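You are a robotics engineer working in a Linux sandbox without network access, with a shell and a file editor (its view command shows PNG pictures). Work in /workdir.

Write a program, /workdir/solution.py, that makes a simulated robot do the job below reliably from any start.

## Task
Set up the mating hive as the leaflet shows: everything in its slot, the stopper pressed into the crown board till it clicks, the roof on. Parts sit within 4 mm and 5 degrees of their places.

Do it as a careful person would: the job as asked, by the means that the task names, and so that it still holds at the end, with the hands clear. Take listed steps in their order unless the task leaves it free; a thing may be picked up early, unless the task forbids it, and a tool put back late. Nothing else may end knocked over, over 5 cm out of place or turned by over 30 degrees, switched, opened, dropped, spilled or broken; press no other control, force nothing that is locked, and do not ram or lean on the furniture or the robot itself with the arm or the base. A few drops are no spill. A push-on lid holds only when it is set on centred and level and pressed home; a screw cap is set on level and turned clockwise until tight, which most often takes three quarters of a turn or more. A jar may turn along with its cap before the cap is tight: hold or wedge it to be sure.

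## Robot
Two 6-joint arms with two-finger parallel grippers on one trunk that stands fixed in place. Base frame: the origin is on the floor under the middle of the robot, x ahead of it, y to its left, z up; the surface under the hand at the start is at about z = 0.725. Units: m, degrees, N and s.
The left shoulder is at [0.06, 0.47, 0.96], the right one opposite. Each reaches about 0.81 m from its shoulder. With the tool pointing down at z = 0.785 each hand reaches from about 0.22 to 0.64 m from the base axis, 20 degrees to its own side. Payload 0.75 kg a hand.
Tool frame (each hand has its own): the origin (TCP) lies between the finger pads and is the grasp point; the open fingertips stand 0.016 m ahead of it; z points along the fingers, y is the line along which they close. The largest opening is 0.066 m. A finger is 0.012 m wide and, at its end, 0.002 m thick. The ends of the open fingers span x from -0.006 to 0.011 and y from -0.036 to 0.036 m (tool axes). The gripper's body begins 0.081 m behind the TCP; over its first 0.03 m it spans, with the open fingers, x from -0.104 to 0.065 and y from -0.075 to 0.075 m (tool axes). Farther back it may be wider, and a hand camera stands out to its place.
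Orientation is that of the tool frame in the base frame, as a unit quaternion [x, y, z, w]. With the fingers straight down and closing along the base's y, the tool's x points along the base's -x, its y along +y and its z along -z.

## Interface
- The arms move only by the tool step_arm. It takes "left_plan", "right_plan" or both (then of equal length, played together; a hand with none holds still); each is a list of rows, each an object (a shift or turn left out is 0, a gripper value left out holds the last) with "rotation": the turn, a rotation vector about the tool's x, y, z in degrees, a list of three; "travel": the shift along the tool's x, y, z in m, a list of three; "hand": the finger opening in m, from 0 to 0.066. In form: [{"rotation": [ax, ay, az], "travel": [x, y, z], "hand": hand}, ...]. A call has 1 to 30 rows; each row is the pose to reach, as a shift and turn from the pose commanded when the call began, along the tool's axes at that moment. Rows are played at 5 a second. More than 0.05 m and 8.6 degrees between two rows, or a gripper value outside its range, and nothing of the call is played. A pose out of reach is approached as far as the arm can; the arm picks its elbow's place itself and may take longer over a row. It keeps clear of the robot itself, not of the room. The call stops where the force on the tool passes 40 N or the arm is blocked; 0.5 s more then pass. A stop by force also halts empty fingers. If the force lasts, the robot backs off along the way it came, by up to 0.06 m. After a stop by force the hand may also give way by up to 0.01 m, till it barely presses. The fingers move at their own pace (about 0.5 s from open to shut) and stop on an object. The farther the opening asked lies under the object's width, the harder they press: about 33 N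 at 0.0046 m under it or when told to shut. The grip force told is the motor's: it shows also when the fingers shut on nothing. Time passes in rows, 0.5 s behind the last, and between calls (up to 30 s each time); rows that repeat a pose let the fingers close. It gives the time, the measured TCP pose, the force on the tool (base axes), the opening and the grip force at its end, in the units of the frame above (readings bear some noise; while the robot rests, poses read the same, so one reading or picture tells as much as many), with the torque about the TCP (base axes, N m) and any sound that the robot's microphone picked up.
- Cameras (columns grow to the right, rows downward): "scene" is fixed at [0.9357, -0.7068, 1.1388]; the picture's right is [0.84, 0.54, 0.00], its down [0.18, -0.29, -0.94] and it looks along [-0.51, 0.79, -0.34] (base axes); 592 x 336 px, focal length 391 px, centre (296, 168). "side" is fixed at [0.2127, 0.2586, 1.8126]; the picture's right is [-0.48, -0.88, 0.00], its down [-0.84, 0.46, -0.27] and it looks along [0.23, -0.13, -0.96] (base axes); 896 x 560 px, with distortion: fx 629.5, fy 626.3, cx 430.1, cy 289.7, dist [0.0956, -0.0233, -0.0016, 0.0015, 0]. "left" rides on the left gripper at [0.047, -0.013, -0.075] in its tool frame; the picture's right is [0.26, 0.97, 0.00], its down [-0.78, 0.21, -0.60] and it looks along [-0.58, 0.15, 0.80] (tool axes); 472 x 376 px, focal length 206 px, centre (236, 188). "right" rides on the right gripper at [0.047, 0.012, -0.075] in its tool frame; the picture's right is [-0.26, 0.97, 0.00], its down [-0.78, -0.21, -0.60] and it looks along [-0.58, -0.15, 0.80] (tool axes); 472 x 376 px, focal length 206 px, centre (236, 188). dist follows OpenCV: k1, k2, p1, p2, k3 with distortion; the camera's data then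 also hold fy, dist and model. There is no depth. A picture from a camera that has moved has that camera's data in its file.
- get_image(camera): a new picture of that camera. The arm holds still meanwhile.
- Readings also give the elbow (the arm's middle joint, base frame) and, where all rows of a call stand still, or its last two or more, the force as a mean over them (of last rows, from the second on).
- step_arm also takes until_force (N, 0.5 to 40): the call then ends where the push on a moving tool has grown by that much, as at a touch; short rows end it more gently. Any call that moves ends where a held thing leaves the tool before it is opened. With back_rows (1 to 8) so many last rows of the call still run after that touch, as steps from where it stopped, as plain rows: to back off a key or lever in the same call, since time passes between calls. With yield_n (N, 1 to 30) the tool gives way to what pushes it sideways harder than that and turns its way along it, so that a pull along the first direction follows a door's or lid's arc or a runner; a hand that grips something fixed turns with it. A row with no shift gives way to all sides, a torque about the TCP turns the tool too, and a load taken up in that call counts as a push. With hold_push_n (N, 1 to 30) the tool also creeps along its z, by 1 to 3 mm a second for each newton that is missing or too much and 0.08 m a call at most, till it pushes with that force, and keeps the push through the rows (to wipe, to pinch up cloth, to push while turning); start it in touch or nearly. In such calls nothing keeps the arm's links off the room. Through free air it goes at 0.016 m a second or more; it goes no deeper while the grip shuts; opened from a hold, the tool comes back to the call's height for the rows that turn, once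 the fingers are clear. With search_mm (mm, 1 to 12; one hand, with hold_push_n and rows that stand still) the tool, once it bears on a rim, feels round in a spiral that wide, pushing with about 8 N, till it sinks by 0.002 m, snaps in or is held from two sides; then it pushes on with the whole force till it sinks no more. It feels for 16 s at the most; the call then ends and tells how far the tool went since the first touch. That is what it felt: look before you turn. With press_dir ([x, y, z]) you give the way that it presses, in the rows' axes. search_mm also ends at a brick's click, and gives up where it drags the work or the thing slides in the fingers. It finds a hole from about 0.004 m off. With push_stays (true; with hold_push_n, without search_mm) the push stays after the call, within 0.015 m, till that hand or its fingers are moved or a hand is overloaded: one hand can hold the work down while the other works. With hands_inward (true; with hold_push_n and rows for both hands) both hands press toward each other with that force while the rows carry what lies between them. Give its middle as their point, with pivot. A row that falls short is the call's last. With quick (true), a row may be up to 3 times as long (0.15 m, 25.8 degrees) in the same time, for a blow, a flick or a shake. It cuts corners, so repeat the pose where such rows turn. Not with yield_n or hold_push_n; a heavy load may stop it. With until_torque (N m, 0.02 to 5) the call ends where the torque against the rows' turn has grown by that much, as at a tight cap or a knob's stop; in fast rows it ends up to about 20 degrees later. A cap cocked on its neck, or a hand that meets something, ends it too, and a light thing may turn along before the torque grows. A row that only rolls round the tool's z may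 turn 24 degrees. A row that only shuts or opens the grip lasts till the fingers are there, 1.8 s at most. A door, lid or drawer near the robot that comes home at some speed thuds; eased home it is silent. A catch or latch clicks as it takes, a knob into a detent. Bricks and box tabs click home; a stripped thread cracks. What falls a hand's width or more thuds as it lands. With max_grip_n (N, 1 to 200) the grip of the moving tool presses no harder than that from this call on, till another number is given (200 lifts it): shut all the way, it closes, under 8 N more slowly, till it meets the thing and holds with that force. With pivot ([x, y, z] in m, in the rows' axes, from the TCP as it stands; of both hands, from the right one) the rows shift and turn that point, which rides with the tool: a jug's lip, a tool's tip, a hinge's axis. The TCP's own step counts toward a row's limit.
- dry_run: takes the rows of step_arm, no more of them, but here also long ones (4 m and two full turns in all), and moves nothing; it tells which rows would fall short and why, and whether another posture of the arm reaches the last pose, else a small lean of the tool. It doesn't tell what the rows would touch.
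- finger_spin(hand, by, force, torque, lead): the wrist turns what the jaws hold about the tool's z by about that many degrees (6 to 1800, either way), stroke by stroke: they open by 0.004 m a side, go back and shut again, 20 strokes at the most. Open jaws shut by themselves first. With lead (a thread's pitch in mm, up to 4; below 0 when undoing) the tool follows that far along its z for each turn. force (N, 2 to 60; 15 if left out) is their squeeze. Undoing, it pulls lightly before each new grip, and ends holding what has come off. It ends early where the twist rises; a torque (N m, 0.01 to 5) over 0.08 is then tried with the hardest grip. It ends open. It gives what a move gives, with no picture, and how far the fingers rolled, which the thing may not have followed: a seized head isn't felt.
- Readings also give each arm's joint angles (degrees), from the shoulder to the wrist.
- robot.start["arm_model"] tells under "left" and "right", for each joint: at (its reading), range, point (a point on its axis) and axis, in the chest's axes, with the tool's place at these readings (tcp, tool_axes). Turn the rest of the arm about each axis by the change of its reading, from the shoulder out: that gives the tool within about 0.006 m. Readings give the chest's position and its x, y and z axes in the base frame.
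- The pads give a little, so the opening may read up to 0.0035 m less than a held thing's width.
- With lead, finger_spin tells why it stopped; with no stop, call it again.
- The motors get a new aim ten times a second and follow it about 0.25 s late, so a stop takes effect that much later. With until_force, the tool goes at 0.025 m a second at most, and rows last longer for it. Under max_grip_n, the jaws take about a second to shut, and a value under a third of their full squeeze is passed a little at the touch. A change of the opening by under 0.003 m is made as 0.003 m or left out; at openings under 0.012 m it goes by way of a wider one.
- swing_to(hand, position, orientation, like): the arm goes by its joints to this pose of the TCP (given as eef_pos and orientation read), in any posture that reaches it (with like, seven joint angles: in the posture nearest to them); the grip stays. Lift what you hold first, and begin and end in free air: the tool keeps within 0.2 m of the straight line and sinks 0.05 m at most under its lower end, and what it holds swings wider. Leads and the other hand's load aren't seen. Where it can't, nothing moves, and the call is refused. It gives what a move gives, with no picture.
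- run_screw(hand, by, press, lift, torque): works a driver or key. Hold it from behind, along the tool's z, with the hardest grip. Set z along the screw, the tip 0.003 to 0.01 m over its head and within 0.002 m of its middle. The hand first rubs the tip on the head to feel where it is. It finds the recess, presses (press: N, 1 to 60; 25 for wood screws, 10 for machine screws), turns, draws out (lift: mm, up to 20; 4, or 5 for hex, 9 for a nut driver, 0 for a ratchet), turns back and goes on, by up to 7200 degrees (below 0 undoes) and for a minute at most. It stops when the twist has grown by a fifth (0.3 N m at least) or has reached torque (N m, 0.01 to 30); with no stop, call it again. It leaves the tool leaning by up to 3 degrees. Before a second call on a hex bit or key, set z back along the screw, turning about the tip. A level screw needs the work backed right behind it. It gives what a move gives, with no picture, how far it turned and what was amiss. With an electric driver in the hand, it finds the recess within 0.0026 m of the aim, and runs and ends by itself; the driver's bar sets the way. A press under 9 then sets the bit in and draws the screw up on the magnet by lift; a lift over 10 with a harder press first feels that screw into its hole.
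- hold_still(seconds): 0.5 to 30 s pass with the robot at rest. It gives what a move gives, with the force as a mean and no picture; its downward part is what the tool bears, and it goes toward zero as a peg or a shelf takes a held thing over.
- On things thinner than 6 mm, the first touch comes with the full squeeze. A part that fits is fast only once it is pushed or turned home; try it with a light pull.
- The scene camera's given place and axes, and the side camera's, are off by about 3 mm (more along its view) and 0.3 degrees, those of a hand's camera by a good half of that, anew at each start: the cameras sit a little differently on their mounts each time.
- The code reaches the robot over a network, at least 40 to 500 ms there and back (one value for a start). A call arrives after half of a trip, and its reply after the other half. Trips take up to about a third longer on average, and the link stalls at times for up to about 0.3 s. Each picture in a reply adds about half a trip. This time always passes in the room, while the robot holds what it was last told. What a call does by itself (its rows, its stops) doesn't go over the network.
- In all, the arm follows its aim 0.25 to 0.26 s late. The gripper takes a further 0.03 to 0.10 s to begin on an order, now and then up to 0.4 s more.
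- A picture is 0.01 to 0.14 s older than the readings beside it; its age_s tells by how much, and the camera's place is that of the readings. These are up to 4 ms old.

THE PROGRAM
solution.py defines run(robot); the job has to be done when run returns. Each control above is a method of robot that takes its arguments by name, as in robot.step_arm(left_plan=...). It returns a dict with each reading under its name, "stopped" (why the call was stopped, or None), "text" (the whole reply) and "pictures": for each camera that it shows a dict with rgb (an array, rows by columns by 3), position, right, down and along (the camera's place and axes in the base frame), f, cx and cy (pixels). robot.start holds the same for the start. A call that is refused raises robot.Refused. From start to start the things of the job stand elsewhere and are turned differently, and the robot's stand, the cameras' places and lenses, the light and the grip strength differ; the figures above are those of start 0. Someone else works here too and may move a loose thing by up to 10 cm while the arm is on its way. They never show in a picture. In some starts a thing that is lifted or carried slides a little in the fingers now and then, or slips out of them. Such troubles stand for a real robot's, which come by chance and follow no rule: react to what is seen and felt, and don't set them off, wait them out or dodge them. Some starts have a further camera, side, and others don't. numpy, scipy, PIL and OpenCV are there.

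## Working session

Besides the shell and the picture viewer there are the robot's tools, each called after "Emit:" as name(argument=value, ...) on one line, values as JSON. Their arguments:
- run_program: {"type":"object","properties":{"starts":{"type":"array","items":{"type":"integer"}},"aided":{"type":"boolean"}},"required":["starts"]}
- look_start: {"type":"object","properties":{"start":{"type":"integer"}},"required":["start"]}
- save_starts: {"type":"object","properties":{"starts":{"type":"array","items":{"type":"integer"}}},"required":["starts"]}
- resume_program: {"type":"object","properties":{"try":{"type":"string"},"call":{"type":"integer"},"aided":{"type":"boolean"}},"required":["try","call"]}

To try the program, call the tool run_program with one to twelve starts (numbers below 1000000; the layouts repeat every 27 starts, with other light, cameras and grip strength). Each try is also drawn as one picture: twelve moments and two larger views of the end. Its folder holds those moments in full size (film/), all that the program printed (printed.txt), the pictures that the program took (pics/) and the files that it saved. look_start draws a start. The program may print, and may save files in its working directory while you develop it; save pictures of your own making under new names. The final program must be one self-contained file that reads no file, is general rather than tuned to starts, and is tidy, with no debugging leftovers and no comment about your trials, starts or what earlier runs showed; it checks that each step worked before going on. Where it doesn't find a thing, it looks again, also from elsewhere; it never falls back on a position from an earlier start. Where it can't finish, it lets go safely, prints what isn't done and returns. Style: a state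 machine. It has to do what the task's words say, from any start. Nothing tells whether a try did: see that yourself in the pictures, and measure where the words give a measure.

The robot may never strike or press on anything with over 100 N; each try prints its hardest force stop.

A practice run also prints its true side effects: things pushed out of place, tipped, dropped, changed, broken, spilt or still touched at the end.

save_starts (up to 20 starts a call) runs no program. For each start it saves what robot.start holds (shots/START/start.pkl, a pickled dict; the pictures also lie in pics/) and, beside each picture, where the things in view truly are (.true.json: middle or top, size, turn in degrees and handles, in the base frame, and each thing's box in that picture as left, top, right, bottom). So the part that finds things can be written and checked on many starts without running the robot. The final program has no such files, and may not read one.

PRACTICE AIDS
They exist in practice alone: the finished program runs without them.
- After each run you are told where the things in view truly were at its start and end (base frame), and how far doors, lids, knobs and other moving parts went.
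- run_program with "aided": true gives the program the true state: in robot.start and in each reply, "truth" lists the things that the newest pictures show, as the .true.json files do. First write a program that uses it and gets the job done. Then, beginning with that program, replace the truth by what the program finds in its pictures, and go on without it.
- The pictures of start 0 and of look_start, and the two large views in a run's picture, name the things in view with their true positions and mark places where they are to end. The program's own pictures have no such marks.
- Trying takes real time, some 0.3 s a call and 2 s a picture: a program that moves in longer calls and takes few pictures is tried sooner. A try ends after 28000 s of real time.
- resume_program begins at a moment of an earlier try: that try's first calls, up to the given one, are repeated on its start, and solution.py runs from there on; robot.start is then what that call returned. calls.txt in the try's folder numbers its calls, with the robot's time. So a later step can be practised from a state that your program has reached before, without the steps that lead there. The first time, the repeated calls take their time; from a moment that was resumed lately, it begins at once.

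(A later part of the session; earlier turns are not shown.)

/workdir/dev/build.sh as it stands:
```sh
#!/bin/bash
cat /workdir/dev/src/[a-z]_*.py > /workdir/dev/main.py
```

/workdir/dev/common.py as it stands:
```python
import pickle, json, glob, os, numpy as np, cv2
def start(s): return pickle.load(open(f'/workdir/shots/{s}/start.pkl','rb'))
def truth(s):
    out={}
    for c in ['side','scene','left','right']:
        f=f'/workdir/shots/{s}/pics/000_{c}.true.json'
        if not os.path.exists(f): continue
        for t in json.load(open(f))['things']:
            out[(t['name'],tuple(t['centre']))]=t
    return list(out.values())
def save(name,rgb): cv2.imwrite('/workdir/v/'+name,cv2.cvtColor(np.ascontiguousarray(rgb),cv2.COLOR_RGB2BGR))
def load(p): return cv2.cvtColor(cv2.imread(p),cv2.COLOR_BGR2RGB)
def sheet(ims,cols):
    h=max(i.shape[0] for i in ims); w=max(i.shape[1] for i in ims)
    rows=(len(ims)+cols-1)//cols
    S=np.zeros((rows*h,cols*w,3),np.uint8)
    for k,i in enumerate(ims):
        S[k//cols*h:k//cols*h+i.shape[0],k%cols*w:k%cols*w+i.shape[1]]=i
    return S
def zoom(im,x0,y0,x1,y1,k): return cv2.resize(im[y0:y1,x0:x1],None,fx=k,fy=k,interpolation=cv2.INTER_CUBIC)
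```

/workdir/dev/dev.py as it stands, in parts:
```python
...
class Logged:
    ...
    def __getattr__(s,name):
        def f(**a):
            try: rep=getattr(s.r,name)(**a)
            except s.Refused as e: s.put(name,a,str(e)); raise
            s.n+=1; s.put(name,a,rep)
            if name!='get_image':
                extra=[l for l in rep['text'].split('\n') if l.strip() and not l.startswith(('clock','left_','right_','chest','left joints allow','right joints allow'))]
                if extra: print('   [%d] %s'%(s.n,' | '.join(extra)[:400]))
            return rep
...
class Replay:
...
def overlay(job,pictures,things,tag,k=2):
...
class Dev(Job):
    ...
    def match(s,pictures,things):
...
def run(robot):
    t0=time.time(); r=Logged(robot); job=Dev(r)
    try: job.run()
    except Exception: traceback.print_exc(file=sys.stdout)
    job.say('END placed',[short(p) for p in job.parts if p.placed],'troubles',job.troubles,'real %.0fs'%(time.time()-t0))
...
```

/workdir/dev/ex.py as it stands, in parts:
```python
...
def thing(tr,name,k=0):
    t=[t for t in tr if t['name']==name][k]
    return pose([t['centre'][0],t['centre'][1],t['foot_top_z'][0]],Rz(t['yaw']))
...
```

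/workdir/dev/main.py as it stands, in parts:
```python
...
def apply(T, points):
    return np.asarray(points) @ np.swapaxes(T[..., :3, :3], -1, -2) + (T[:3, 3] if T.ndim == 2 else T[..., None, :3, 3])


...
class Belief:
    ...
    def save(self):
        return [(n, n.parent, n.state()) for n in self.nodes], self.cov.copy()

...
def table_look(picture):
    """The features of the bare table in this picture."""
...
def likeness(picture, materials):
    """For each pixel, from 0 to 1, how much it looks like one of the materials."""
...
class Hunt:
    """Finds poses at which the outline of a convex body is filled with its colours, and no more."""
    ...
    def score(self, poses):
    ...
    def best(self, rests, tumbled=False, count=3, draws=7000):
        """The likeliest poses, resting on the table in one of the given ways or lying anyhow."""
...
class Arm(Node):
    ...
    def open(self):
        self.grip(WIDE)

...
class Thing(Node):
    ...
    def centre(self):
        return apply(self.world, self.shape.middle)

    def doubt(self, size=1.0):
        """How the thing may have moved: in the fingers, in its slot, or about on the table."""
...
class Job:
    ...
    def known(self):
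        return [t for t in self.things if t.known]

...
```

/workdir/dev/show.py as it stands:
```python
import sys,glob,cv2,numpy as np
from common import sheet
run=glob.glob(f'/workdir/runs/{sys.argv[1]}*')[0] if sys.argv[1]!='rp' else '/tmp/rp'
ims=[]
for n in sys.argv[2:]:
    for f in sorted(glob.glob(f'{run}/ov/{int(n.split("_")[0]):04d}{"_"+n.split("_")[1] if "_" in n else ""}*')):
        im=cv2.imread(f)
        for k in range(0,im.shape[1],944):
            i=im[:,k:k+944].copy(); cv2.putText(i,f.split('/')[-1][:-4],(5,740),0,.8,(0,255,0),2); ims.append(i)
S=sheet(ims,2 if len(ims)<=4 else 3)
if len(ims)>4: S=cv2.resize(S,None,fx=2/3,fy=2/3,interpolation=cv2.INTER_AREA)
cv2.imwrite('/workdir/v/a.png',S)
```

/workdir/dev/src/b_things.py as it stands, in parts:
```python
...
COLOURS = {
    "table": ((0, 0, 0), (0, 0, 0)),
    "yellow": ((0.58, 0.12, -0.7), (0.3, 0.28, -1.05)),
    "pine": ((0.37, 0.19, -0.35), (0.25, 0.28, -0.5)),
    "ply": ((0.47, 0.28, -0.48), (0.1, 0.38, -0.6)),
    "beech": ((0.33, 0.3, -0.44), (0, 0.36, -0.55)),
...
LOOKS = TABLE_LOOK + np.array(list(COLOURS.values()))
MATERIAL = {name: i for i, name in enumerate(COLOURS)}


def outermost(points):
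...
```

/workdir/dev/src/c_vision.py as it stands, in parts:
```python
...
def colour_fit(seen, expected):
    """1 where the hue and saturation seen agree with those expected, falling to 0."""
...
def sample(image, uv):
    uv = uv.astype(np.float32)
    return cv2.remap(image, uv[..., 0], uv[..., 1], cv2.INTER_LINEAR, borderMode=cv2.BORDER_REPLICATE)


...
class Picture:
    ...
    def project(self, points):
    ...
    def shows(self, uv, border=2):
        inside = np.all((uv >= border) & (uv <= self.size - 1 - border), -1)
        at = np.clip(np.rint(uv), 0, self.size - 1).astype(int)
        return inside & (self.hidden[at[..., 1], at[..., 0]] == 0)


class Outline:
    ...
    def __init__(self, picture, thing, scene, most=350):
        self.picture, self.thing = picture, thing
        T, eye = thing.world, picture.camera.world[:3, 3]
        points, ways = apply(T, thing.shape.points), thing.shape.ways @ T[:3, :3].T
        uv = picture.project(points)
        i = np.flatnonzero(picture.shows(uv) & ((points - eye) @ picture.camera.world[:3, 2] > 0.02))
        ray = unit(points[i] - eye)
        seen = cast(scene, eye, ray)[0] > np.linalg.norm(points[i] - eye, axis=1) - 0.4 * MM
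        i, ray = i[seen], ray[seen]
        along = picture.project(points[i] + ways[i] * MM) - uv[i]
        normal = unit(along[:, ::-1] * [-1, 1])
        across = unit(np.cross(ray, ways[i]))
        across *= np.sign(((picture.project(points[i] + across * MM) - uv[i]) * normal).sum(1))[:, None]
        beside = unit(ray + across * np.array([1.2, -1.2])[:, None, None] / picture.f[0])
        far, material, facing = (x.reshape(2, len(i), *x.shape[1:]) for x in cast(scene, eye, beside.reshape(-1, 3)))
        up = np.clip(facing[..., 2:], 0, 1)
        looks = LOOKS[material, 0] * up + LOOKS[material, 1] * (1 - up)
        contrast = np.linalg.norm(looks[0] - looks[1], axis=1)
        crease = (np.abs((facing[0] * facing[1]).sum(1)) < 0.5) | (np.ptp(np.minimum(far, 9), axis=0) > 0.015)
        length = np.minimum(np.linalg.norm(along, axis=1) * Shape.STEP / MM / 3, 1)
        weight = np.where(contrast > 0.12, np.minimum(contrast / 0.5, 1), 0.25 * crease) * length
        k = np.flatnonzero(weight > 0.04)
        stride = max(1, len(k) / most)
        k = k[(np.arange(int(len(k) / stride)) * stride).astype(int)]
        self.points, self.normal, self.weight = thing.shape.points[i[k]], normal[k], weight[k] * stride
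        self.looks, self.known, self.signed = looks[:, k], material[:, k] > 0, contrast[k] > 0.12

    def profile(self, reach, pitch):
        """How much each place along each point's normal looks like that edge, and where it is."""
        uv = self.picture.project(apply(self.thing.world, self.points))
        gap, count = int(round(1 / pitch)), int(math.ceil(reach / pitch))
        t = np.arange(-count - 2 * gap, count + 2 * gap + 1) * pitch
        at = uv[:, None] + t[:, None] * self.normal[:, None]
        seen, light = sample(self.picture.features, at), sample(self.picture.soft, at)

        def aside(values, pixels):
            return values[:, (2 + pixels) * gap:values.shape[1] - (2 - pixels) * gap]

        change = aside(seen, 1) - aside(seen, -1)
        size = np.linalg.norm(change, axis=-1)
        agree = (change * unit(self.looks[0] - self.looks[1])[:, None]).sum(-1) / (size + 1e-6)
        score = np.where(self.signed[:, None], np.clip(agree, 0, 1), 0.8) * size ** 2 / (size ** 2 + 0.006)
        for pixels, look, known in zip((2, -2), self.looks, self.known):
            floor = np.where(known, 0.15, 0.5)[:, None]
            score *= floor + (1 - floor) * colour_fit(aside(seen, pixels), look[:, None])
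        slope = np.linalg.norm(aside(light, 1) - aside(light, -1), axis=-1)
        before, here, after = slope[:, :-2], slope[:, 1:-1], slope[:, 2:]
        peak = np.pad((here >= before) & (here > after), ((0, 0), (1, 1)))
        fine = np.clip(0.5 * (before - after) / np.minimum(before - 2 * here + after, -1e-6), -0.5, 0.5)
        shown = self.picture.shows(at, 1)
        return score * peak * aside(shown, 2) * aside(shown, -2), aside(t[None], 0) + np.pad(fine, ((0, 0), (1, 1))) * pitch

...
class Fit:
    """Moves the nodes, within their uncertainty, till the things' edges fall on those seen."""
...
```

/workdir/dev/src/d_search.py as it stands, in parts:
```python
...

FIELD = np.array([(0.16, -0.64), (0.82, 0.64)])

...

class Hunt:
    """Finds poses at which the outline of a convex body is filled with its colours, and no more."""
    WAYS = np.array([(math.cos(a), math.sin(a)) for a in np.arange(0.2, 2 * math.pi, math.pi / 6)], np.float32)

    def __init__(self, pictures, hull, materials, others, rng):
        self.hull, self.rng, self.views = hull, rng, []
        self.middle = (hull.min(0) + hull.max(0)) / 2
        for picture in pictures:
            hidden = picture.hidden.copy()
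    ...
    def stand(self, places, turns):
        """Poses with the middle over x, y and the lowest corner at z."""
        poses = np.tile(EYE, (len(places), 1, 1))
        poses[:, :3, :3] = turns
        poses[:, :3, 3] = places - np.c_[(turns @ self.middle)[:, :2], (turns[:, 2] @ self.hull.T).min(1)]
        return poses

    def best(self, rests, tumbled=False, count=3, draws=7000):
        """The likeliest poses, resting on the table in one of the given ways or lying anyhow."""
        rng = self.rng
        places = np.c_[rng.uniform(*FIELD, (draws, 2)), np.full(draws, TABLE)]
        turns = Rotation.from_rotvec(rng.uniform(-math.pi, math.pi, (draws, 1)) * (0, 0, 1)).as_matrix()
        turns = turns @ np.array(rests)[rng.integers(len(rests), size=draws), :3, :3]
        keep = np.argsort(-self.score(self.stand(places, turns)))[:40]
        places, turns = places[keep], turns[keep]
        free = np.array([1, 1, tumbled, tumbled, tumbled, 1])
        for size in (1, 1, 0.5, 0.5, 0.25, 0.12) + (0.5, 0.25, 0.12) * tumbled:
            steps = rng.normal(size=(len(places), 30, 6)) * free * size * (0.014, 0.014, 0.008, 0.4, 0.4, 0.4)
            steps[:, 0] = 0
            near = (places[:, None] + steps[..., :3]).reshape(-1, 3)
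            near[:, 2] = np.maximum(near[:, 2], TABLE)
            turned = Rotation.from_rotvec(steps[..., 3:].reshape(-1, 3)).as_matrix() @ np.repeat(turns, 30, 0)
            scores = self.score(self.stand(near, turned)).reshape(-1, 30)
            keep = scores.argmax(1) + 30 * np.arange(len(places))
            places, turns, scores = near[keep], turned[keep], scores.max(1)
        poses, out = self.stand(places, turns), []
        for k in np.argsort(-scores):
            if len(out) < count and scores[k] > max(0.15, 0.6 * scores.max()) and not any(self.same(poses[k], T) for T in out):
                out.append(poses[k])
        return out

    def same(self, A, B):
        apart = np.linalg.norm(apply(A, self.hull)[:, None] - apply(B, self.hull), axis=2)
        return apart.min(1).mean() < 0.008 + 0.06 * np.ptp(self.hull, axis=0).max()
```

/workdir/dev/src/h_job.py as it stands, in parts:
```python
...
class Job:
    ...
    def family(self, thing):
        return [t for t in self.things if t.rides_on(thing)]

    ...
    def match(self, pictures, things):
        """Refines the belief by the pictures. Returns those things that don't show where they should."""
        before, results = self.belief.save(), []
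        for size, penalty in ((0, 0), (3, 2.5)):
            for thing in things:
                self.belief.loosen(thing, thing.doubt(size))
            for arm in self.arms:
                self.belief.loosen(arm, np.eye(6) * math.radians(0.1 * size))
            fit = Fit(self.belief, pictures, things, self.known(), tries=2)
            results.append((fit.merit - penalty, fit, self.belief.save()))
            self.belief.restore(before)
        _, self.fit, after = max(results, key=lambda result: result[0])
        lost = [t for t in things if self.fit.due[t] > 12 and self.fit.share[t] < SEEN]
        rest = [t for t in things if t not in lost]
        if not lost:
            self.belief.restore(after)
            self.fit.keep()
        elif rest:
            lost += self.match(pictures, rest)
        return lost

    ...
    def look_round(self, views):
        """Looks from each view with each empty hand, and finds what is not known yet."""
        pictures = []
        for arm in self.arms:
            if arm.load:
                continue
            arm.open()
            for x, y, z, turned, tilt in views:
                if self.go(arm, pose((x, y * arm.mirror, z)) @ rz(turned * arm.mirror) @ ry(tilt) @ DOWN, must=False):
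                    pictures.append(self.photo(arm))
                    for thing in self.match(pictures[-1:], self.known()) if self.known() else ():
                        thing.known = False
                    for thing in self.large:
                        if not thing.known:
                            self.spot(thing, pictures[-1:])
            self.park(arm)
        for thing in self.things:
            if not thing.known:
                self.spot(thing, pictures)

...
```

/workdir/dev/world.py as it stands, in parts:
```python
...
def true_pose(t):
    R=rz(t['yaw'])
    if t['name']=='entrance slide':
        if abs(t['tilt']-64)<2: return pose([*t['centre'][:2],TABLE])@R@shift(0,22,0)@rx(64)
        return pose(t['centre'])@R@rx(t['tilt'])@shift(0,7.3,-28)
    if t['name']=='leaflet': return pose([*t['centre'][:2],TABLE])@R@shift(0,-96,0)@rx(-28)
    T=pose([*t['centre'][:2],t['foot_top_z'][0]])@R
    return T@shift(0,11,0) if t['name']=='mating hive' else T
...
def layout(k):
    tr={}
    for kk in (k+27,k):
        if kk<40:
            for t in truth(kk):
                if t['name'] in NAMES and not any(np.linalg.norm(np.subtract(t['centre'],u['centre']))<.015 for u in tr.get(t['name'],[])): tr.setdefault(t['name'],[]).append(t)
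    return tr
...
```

View /workdir/v/a.png

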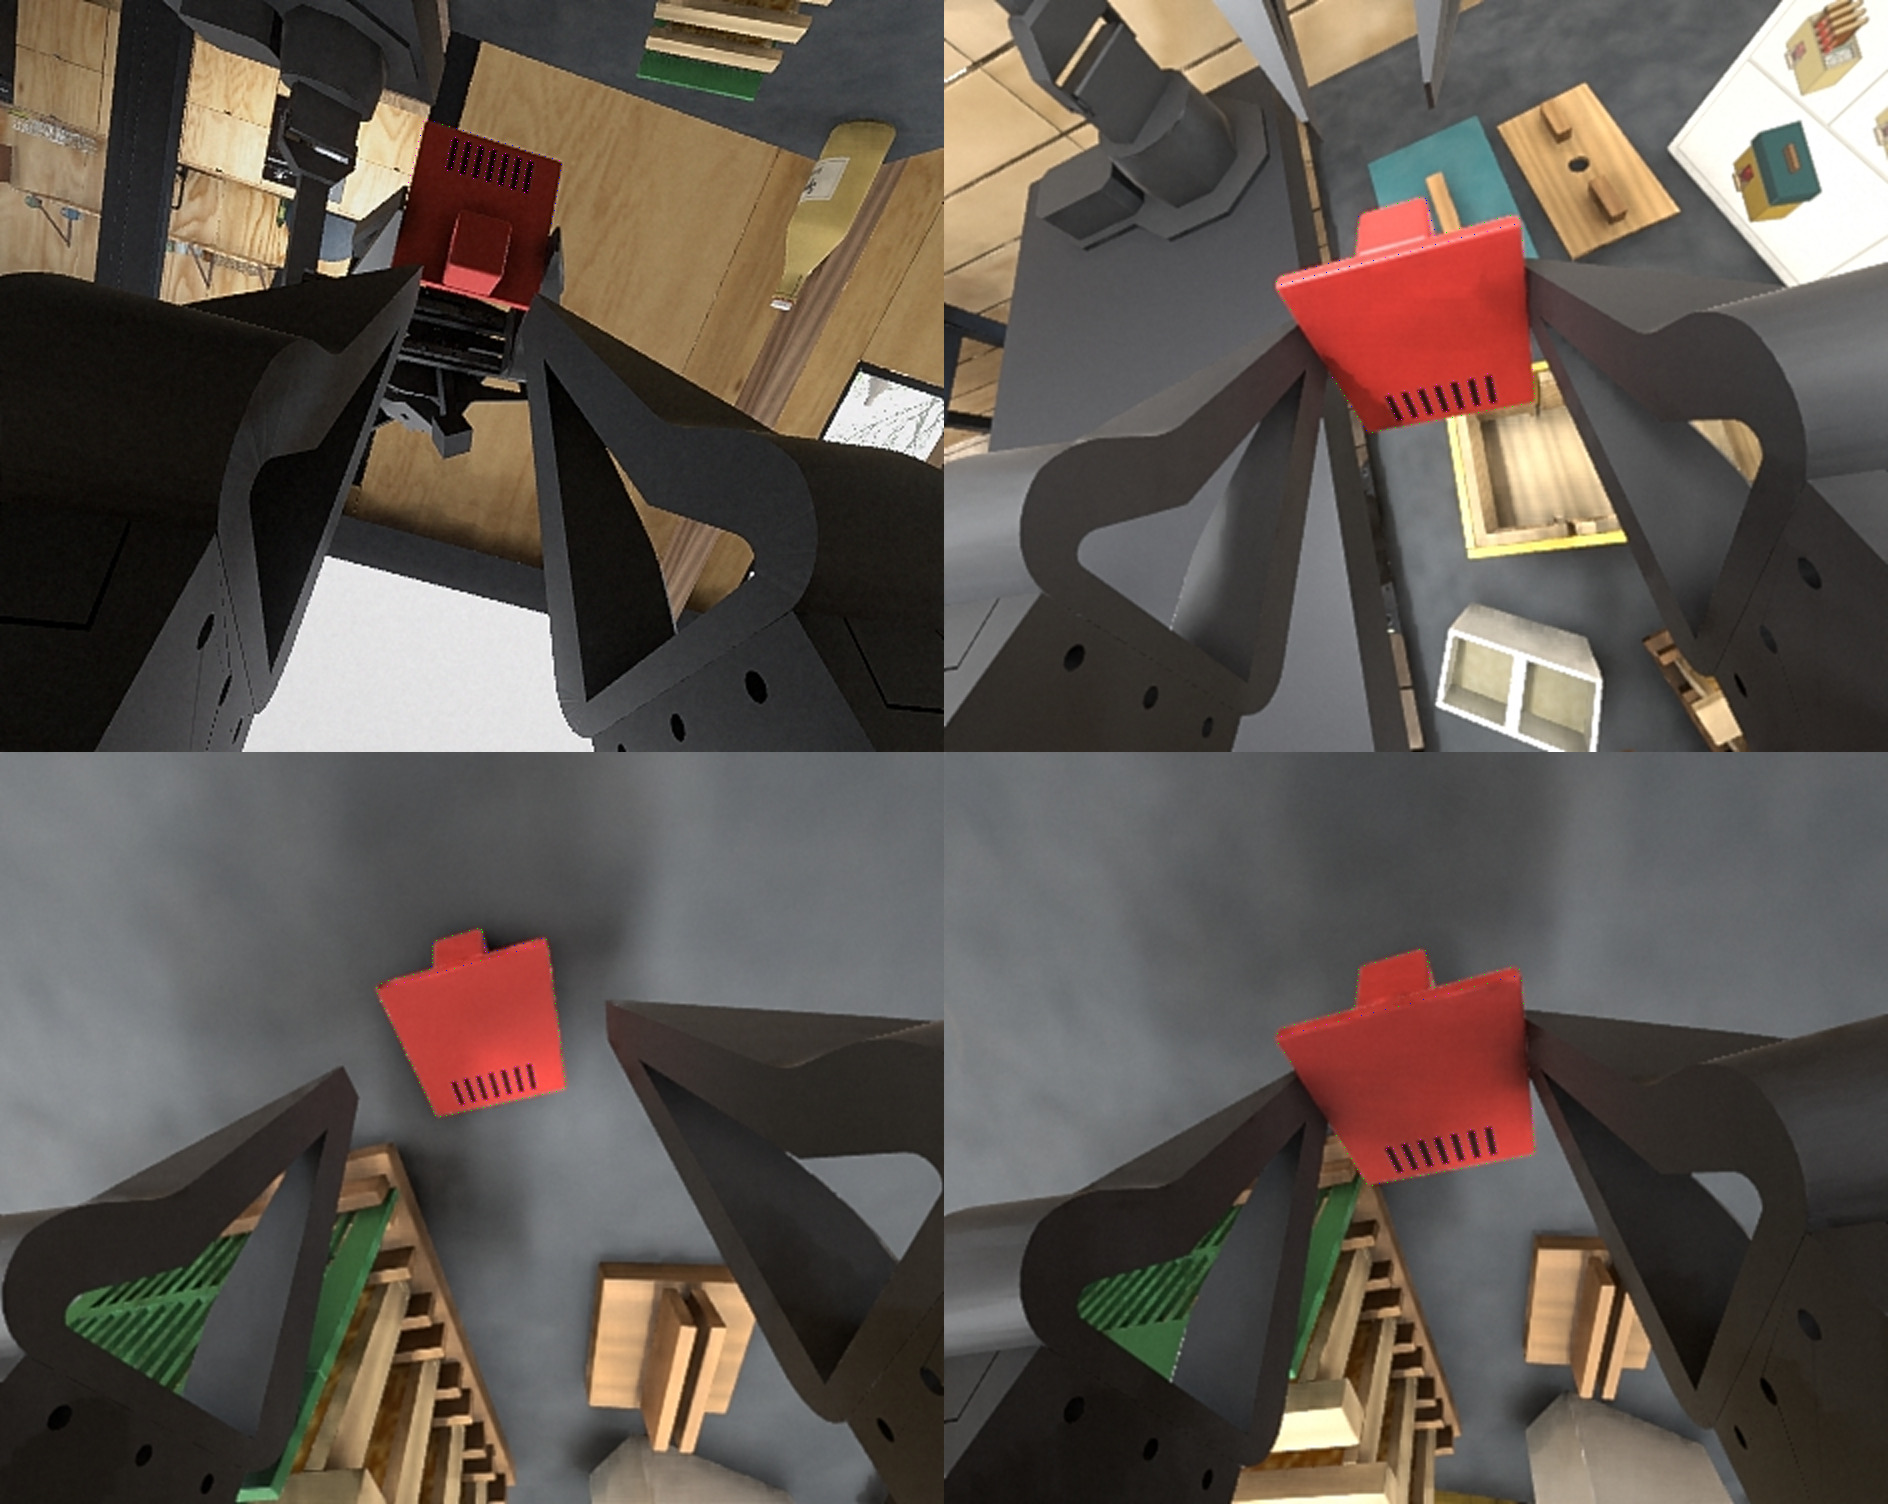

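```bash
cd /workdir/dev; python3 - <<'E'
import re
p='/workdir/dev/src/c_vision.py'; s=open(p).read()
s=s.replace("self.looks, self.known, self.signed = looks[:, k], material[:, k] > 0, contrast[k] > 0.12","self.looks, self.doubt, self.signed = looks[:, k], HUE_DOUBT[material[:, k]], contrast[k] > 0.12")
s=s.replace("""        for pixels, look, known in zip((2, -2), self.looks, self.known):
            floor = np.where(known, 0.15, 0.5)[:, None]
            score *= floor + (1 - floor) * colour_fit(aside(seen, pixels), look[:, None])""","""        for pixels, look, doubt in zip((2, -2), self.looks, self.doubt[..., None]):
            score *= doubt + (1 - doubt) * colour_fit(aside(seen, pixels), look[:, None])""")
open(p,'w').write(s)
p='/workdir/dev/src/b_things.py'; s=open(p).read()
s=s.replace("MATERIAL = {name: i for i, name in enumerate(COLOURS)}\n","MATERIAL = {name: i for i, name in enumerate(COLOURS)}\nHUE_DOUBT = np.array([{\"table\": 0.5, \"dark\": 0.9, \"hole\": 0.8}.get(name, 0.15) for name in COLOURS])\n")
open(p,'w').write(s)
E
./build.sh; cat > t1.py <<'E'
from dev import *
os.makedirs('/tmp/rp',exist_ok=True); os.chdir('/tmp/rp')
class D(Dev):
    def spot(s,thing,pictures):
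        if thing.name=='slide holder':
            others=s.known()
            h=Hunt(pictures,thing.shape.hull,thing.shape.materials,others,s.rng)
            g=h.best(thing.rests); print([ (T[:3,3].round(3),round(math.degrees(math.atan2(T[1,0],T[0,0])))) for T in g], h.score(np.array(g)) if g else '')
            u=[t for t in s.robot.start['truth'] if t['name']=='slide holder'] ; print(u)
            thing.T=true_pose(u[0]); print(h.score(thing.T[None]))
            f=Fit(s.belief,pictures,[thing],others+[thing]); print(f.share,f.due)
            ps=[p for p in pictures if p.shows(p.project(thing.centre()))]
            overlay(s,ps,[thing],'hold')
            cv2.imwrite('/workdir/v/b.png',np.hstack([(likeness(p,thing.shape.materials)*255).astype(np.uint8) for p in ps]))
            for p in ps: print(sample(p.features,p.project(apply(thing.T,[(0.02,0,.0115),(-.02,0,.0115),(.0055,0,.032)]))[None])[0]-table_look(p))
            raise SystemExit
        return super().spot(thing,pictures)
D(Replay('013_start7')).run()
E
python3 t1.py | tail -22; python3 show.py rp 20_hold
```

```text
  15    36s match r hive 0.53/287 roof 0.75/55 holder 0.25/150 board 0.60/57 fr1 0.43/104 fr2 0.48/94 fr3 0.50/85 fr4 0.52/82  1.2s hive[-1.  2. -0.] y-0 t0/0 roof[-1.  1. -1.] y+1 t0/0
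  17    40s match r hive 0.56/327 roof 0.61/51 board 0.60/70 fr1 0.42/110 fr2 0.58/100 fr3 0.71/93 fr4 0.80/89 LOST ['frame holder'] 2.0s hive[-1.  0. -0.] y-0 t0/0 roof[-1.  2. -1.] y+1 t0/0
  17    40s spot leaflet 1 True 0.66/95 [0.69 0.11 0.86] 0.3s 
  17    40s spot frame holder 1 True 0.40/107 [ 0.46 -0.23  0.74] 2.3s holder[-2.  2.  0.] y+0 t0/0
  19    48s match r hive 0.72/143 holder 0.47/195 exclud 0.64/52 fr1 0.58/53 fr2 0.41/12 fr3 0.55/78 fr4 0.65/126  0.9s hive[-1.  4. -0.] y+0 t0/0 roof[-2.  3. -1.] y+1 t0/0
  20    52s spot fondant feeder 8 True 0.71/212 [ 0.28 -0.13  0.77] 1.3s feeder[-0.  1.  1.] y+0 t0/0
[(array([ 0.79, -0.48,  0.72]), -3), (array([ 0.8 , -0.49,  0.72]), -143), (array([ 0.79, -0.48,  0.72]), -165)] [2.35 2.26 2.2 ]
[{'name': 'slide holder', 'centre': [0.31, -0.25, 0.741], 'size': [0.065, 0.08, 0.032], 'yaw': 0.0, 'tilt': 0, 'foot_top_z': [0.725, 0.757]}]
[1.74]
{<main.Thing object at 0x7fd3549c08a0>: np.float64(0.6849638845393234)} {<main.Thing object at 0x7fd3549c08a0>: np.float64(244.83129961935572)}
[[ 0.43  0.13 -0.21]
 [ 0.43  0.09 -0.14]
 [ 0.45  0.04 -0.08]]
[[ 0.28  0.32 -0.52]
 [ 0.43  0.1  -0.16]
 [ 0.39  0.28 -0.38]]
[[ 0.32  0.27 -0.4 ]
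 [-0.19  0.18 -0.23]
 [ 0.38  0.26 -0.37]]
[[ 0.32  0.28 -0.41]
 [ 0.33  0.27 -0.39]
 [ 0.44  0.27 -0.39]]
```

View /workdir/v/a.png

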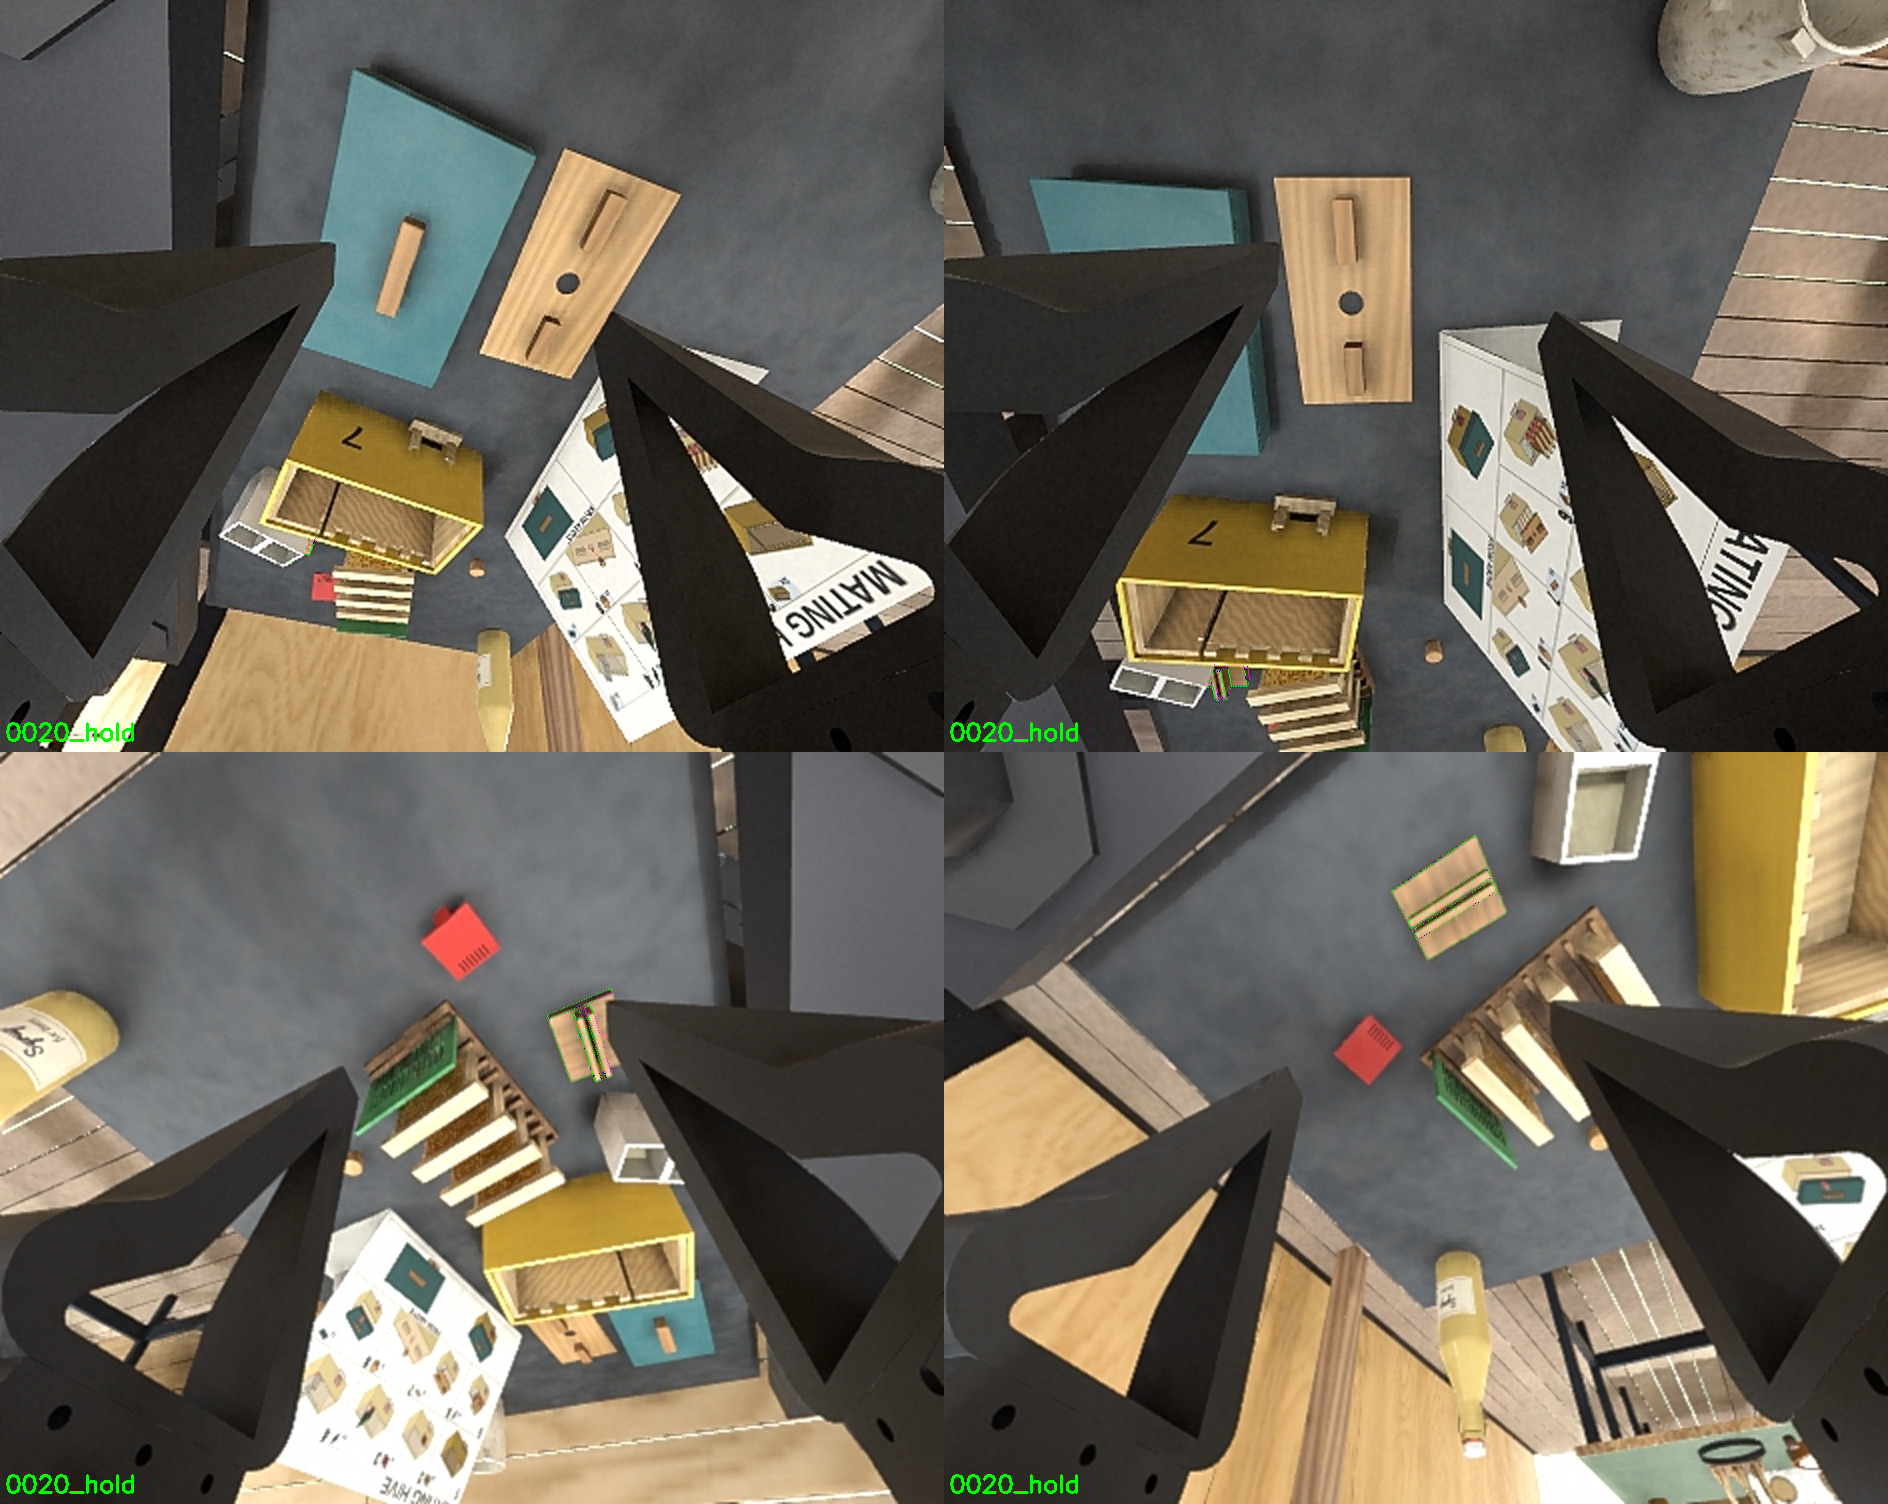

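```bash
cd /workdir/dev; python3 - <<'E'
from world import *
import collections
R=collections.defaultdict(list)
for k in range(27):
    for n,l in layout(k).items():
        for t in l: R[n].append(t['centre']+[t['yaw']])
for n,l in R.items():
    l=np.array(l); d=np.minimum(np.linalg.norm(l[:,:2]-(.06,.47),axis=1),np.linalg.norm(l[:,:2]-(.06,-.47),axis=1))
    print(n,len(l),l.min(0),l.max(0),d.max().round(2))
E
python3 - <<'E'
import cv2,numpy as np
a=cv2.imread('/tmp/rp/ov/0013_m.jpg'); b=cv2.imread('/tmp/rp/ov/0019_m.jpg'); c=cv2.imread('/tmp/rp/ov/0015_m.jpg')
z=lambda i,x,y:cv2.resize(i[y:y+300,x:x+300],None,fx=2,fy=2,interpolation=cv2.INTER_NEAREST)
cv2.imwrite('/workdir/v/a.png',np.hstack([a,c]))
E
```

```text
mating hive 27 [   0.34   -0.04    0.78 -179.  ] [  0.55   0.15   0.78 178.  ] 0.67
fondant feeder 27 [   0.23   -0.4     0.77 -163.  ] [  0.49   0.09   0.77 170.  ] 0.53
comb frame 108 [   0.43   -0.41    0.78 -109.  ] [  0.59  -0.03   0.78 -76.  ] 0.66
queen excluder 27 [   0.42   -0.45    0.79 -109.  ] [  0.57  -0.2    0.79 -76.  ] 0.56
entrance slide 27 [   0.24   -0.51    0.73 -179.  ] [  0.64   0.06   0.76 179.  ] 0.72
crown board 27 [   0.46    0.21    0.74 -146.  ] [  0.65   0.48   0.74 155.  ] 0.62
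hive roof 27 [   0.28    0.26    0.76 -104.  ] [ 0.41  0.46  0.76 89.  ] 0.39
stopper 27 [   0.23   -0.47    0.74 -160.  ] [  0.64  -0.13   0.74 171.  ] 0.63
slide holder 27 [  0.22  -0.35   0.74 -22.  ] [ 0.41 -0.15  0.74 33.  ] 0.44
frame holder 27 [   0.43   -0.36    0.74 -109.  ] [  0.58  -0.11   0.74 -76.  ] 0.61
leaflet 13 [   0.68   -0.11    0.86 -101.  ] [  0.75   0.18   0.86 -75.  ] 0.82
```

View /workdir/v/a.png

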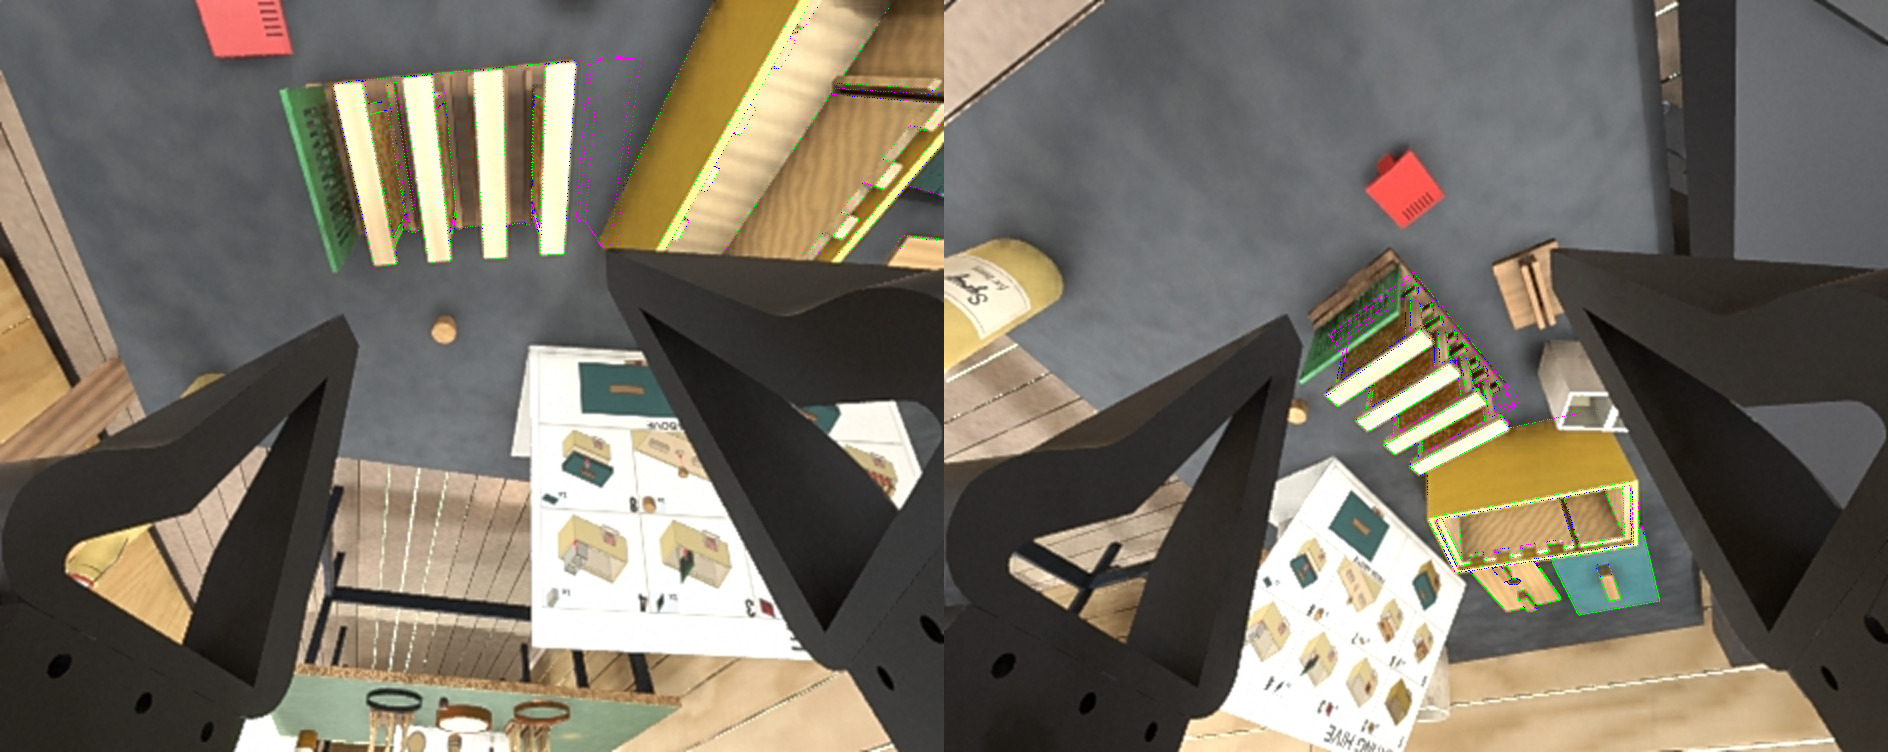

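```bash
cd /workdir/dev; python3 - <<'E'
p='/workdir/dev/src/d_search.py'; s=open(p).read()
s=s.replace("FIELD = np.array([(0.16, -0.64), (0.82, 0.64)])","FIELD = np.array([(0.16, -0.62), (0.78, 0.62)])")
old=s[s.index("        keep = np.argsort(-self.score(self.stand(places, turns)))[:40]"):s.index("        free = np.array([1, 1, tumbled")]
s=s.replace(old,"""        keep = scattered(places, self.score(self.stand(places, turns)), 40, 10)
        places, turns = places[keep], turns[keep]
""")
old=s[s.index("        poses, out = self.stand(places, turns), []"):s.index("    def same(")]
s=s.replace(old,"""        poses, out = self.stand(places, turns), []
        for k in np.argsort(-scores):
            if scores[k] > max(0.15, 0.45 * scores.max()) and not any(self.same(poses[k], poses[i]) for i in out):
                out.append(k)
        return list(poses[out][scattered(places[out], scores[out], count, 2)])

""")
s=s.replace("count=3, draws=7000","count=4, draws=7000")
s=s.replace("class Hunt:",'''def scattered(places, scores, count, crowd):
    """The indices of the best places, but of no more than a crowd close together."""
    out = []
    for k in np.argsort(-scores)[:50 * count]:
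        if len(out) < count and (np.linalg.norm(places[out] - places[k], axis=1) < 0.06).sum() < crowd:
            out.append(k)
    return out


class Hunt:''')
open(p,'w').write(s)
p='/workdir/dev/src/h_job.py'; s=open(p).read()
s=s.replace("""                    for thing in self.match(pictures[-1:], self.known()) if self.known() else ():
                        thing.known = False
""","""                    for thing in self.match(pictures[-1:], self.known()) if self.known() else ():
                        for member in self.family(thing.parent or thing):
                            member.known = False
""")
s=s.replace("""        before, results = self.belief.save(), []
        for guess, T in product(guesses, thing.turns):""","""        if len(pictures) == 1:
            guesses = [T for T in guesses if np.linalg.norm((T - pictures[0].camera.world)[:2, 3]) < 0.33]
        before, results = self.belief.save(), []
        for guess, T in product(guesses, thing.turns):""")
open(p,'w').write(s)
E
./build.sh; sed -i "s/'left joints allow','right joints allow'/'left joints allow','right joints allow'/" dev.py; sed -n 20,24p dev.py | cut -c1-220; python3 - <<'E'
import pickle
f=open('/workdir/runs/013_start7/log.pkl','rb')
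for i in range(3): r=pickle.load(f)
print(repr(r[2]['text']))
E
```

```text
            s.n+=1; s.put(name,a,rep)
            if name!='get_image':
                extra=[l for l in rep['text'].split('\n') if l.strip() and not l.startswith(('clock','left_','right_','chest','left joints allow','right joints allow'))]
                if extra: print('   [%d] %s'%(s.n,' | '.join(extra)[:400]))
            return rep
"clock: 3.4\nleft_eef_pos: [0.4395, 0.1993, 1.0599]\nleft_orientation: [0.173, 0.985, -0.001, -0.001]\nleft_ft_force: [-5.5, 3.4, -3.2]\nleft_moment: [-0.06, -0.12, 0.01]\nleft_width: 0.0659\nleft_grasp_force: 0.0\nleft_joint angles: [35.4, 22.5, 0.0, 58.8, 0.2, 98.8, 15.6]\nleft_elbow: [0.198, 0.3709, 1.214]\nright_eef_pos: [0.4116, -0.2731, 1.0437]\nright_orientation: [-0.001, 1.0, -0.004, -0.006]\nright_ft_force: [0.0, -0.7, -0.2]\nright_moment: [0.05, 0.02, 0.02]\nright_width: 0.0659\nright_grasp_force: 0.0\nright_joint angles: [29.3, 9.0, 0.0, 81.6, -0.1, 90.2, 29.1]\nright_elbow: [0.1519, -0.418, 1.247]\nleft joints allow a turn about the tool's z of: [190.0, -160.0]\nchest position: [0.0, -0.0001, 0.9599]\nchest axes: [[1.0, 0.0, 0.0], [0.0, 1.0, 0.0], [0.0, 0.0, 1.0]]"
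```

Emit:
run_program(starts=[7], aided=true)

```text
start 7: the program ran to its end; ended at 685 s after 400 calls; force stops 0; side effects: none; picture: runs/014_start7/film.png
truly, at the start (base frame, m): mating hive middle [0.401, 0.02, 0.784], turned 174.0 degrees; fondant feeder middle [0.278, -0.131, 0.773], turned -116.0 degrees; comb frame middle [0.441, -0.148, 0.781], turned -76.0 degrees; comb frame middle [0.451, -0.191, 0.781], turned -76.0 degrees; comb frame middle [0.462, -0.234, 0.781], turned -76.0 degrees; comb frame middle [0.473, -0.276, 0.781], turned -76.0 degrees; queen excluder middle [0.482, -0.315, 0.786], turned -76.0 degrees; entrance slide middle [0.392, -0.393, 0.73], turned 13.0 degrees; crown board middle [0.502, 0.337, 0.736], turned -86.0 degrees; hive roof middle [0.336, 0.306, 0.758], turned -90.0 degrees; stopper middle [0.632, -0.207, 0.736], turned -119.0 degrees; frame holder middle [0.461, -0.229, 0.738], turned -76.0 degrees; slide holder middle [0.31, -0.25, 0.741], turned 0.0 degrees; leaflet middle [0.712, 0.114, 0.858], turned -83.0 degrees
truly, at the end (base frame, m): mating hive middle [0.401, 0.021, 0.784], turned 173.0 degrees; fondant feeder middle [0.321, 0.02, 0.785], turned -7.0 degrees; comb frame middle [0.415, 0.009, 0.793], turned 173.0 degrees; comb frame middle [0.38, 0.013, 0.793], turned -7.0 degrees; comb frame middle [0.462, -0.234, 0.781], turned -76.0 degrees; comb frame middle [0.473, -0.276, 0.781], turned -76.0 degrees; queen excluder middle [0.353, 0.015, 0.786], turned 173.0 degrees; entrance slide middle [0.448, 0.083, 0.765], turned 173.0 degrees; crown board middle [0.502, 0.337, 0.736], turned -86.0 degrees; hive roof middle [0.336, 0.306, 0.758], turned -90.0 degrees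; stopper middle [0.632, -0.207, 0.736], turned -119.0 degrees; leaflet middle [0.712, 0.114, 0.858], turned -83.0 degrees; frame holder middle [0.461, -0.229, 0.738], turned -76.0 degrees; slide holder middle [0.31, -0.25, 0.741], turned 0.0 degrees; syrup bottle middle [0.79, -0.48, 0.855], turned -78.0 degrees
1 0.53/368 hive 0.67/1255 | off [-0.4 -0.7  0.6] [-0.   0.1 -0.1]  0.4s fr1[-0. -0. -0.] y+1 t0/0 hive[-0. -0.  0.] y+1 t0/0
Taking the comb frame 2
 316   553s take right comb frame 2 tilt 8 q [37. 31. 92. -6. 51. 27.] w 18.0
 318   560s match r holder 0.59/284 stoppe 0.82/20 fr1 0.41/45 fr2 0.68/251 fr3 0.55/192 fr4 0.72/196  0.5s holder[ 1. -1. -0.] y+0 t1/0 holder[-0. -1. -0.] y-0 t0/0
 321   564s match r fr2 0.87/296 holder 0.56/411  0.2s fr2[ 1.  0. -0.] y+0 t0/0 holder[ 1. -0. -0.] y+0 t1/0
 328   577s    lower True [-0.3  0.   1.2] miss 0.8 F [-3.5 -2.1  1.1]
 329   578s    width 17.3
 332   583s match r fr2 0.67/156  0.1s fr2[-4. -1.  4.] y-1 t2/0
 336   592s match rl fr2 0.64/402 hive 0.68/1138 | off [  0.7  -4.7 103.5] [-1.7 -0.6  0.1]  0.4s fr2[-2. -0.  1.] y-0 t2/2 hive[-1.  0.  0.] y+1 t0/0
 352   621s    lower False [0.3 0.4 2. ] miss 1.1 F [ 0.6 -0.4 -2.6]
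 354   621s match rl fr2 0.60/191 hive 0.65/772 | off [-0.3 -1.2 20.7] [-0.1 -0.1 -0.3]  0.4s fr2[-2. -1. -0.] y+0 t0/1 hive[-1. -0.  0.] y+1 t0/0
 360   628s match rl fr2 0.59/191 hive 0.66/770 | off [ 0.4 -0.8 20. ] [-0.1 -0.1 -0.3]  0.3s fr2[-1. -0.  0.] y-1 t0/1 hive[-1. -0.  0.] y+1 t0/0
 367   641s    lower True [-0.8 -0.8 -2. ] miss 2.1 F [-4.4 -5.  -0.2]
 369   641s match rl fr2 0.37/222 hive 0.66/734 | off [ 0.8 -1.7 10.5] [-1.8 -0.5  0.5]  0.3s fr2[-0. -0. -0.] y+0 t2/2 hive[-1.  0.  0.] y+1 t0/0
 373   645s match rl fr2 0.54/157 hive 0.66/735 | off [-0.9 -0.4 12.7] [-0.2  0.6 -0.1]  0.4s fr2[-0. -0. -0.] y+1 t1/0 hive[-1.  0.  0.] y+1 t0/0
 378   654s    lower True [-0.1  0.5 -0.3] miss 0.5 F [1.5 1.7 0.6]
 380   654s match rl fr2 0.42/214 hive 0.67/716 | off [1.7 0.4 6.1] [ 0.3 -1.  -0.1]  0.4s fr2[-0.  1.  0.] y+1 t1/1 hive[-0.  1.  0.] y+1 t0/0
 386   662s match rl fr2 0.40/220 hive 0.67/722 | off [0.1 0.9 5.9] [-0.2 -0.3  0.1]  0.4s fr2[-0.  1.  0.] y-0 t1/0 hive[-0.  1.  0.] y+1 t0/0
 391   671s    lower True [0.5 0.2 1.6] miss 1.0 F [0.6 1.3 1. ]
 398   680s match rl fr2 0.74/232 hive 0.66/1119 | off [-1.2 -0.4  1.2] [0.  0.6 0.1]  0.4s fr2[0. 0. 0.] y+1 t1/0 hive[-0.  1.  0.] y+1 t0/0
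Taking the comb frame 3
 398   680s take right comb frame 3 tilt 20 q [28. 46. 66.  6. 88. 12.] w 18.0
 400   685s match r holder 0.60/431 stoppe 0.74/25 fr3 0.73/163 fr4 0.58/157 LOST ['slide holder'] 0.6s holder[-0.  0. -1.] y-0 t0/0 holder[-1. -1. -0.] y-0 t0/0
Trouble: not where it was: slide holder
 400   685s END placed ['slide', 'exclud', 'feeder', 'fr1', 'fr2'] troubles 1 real 407s
```

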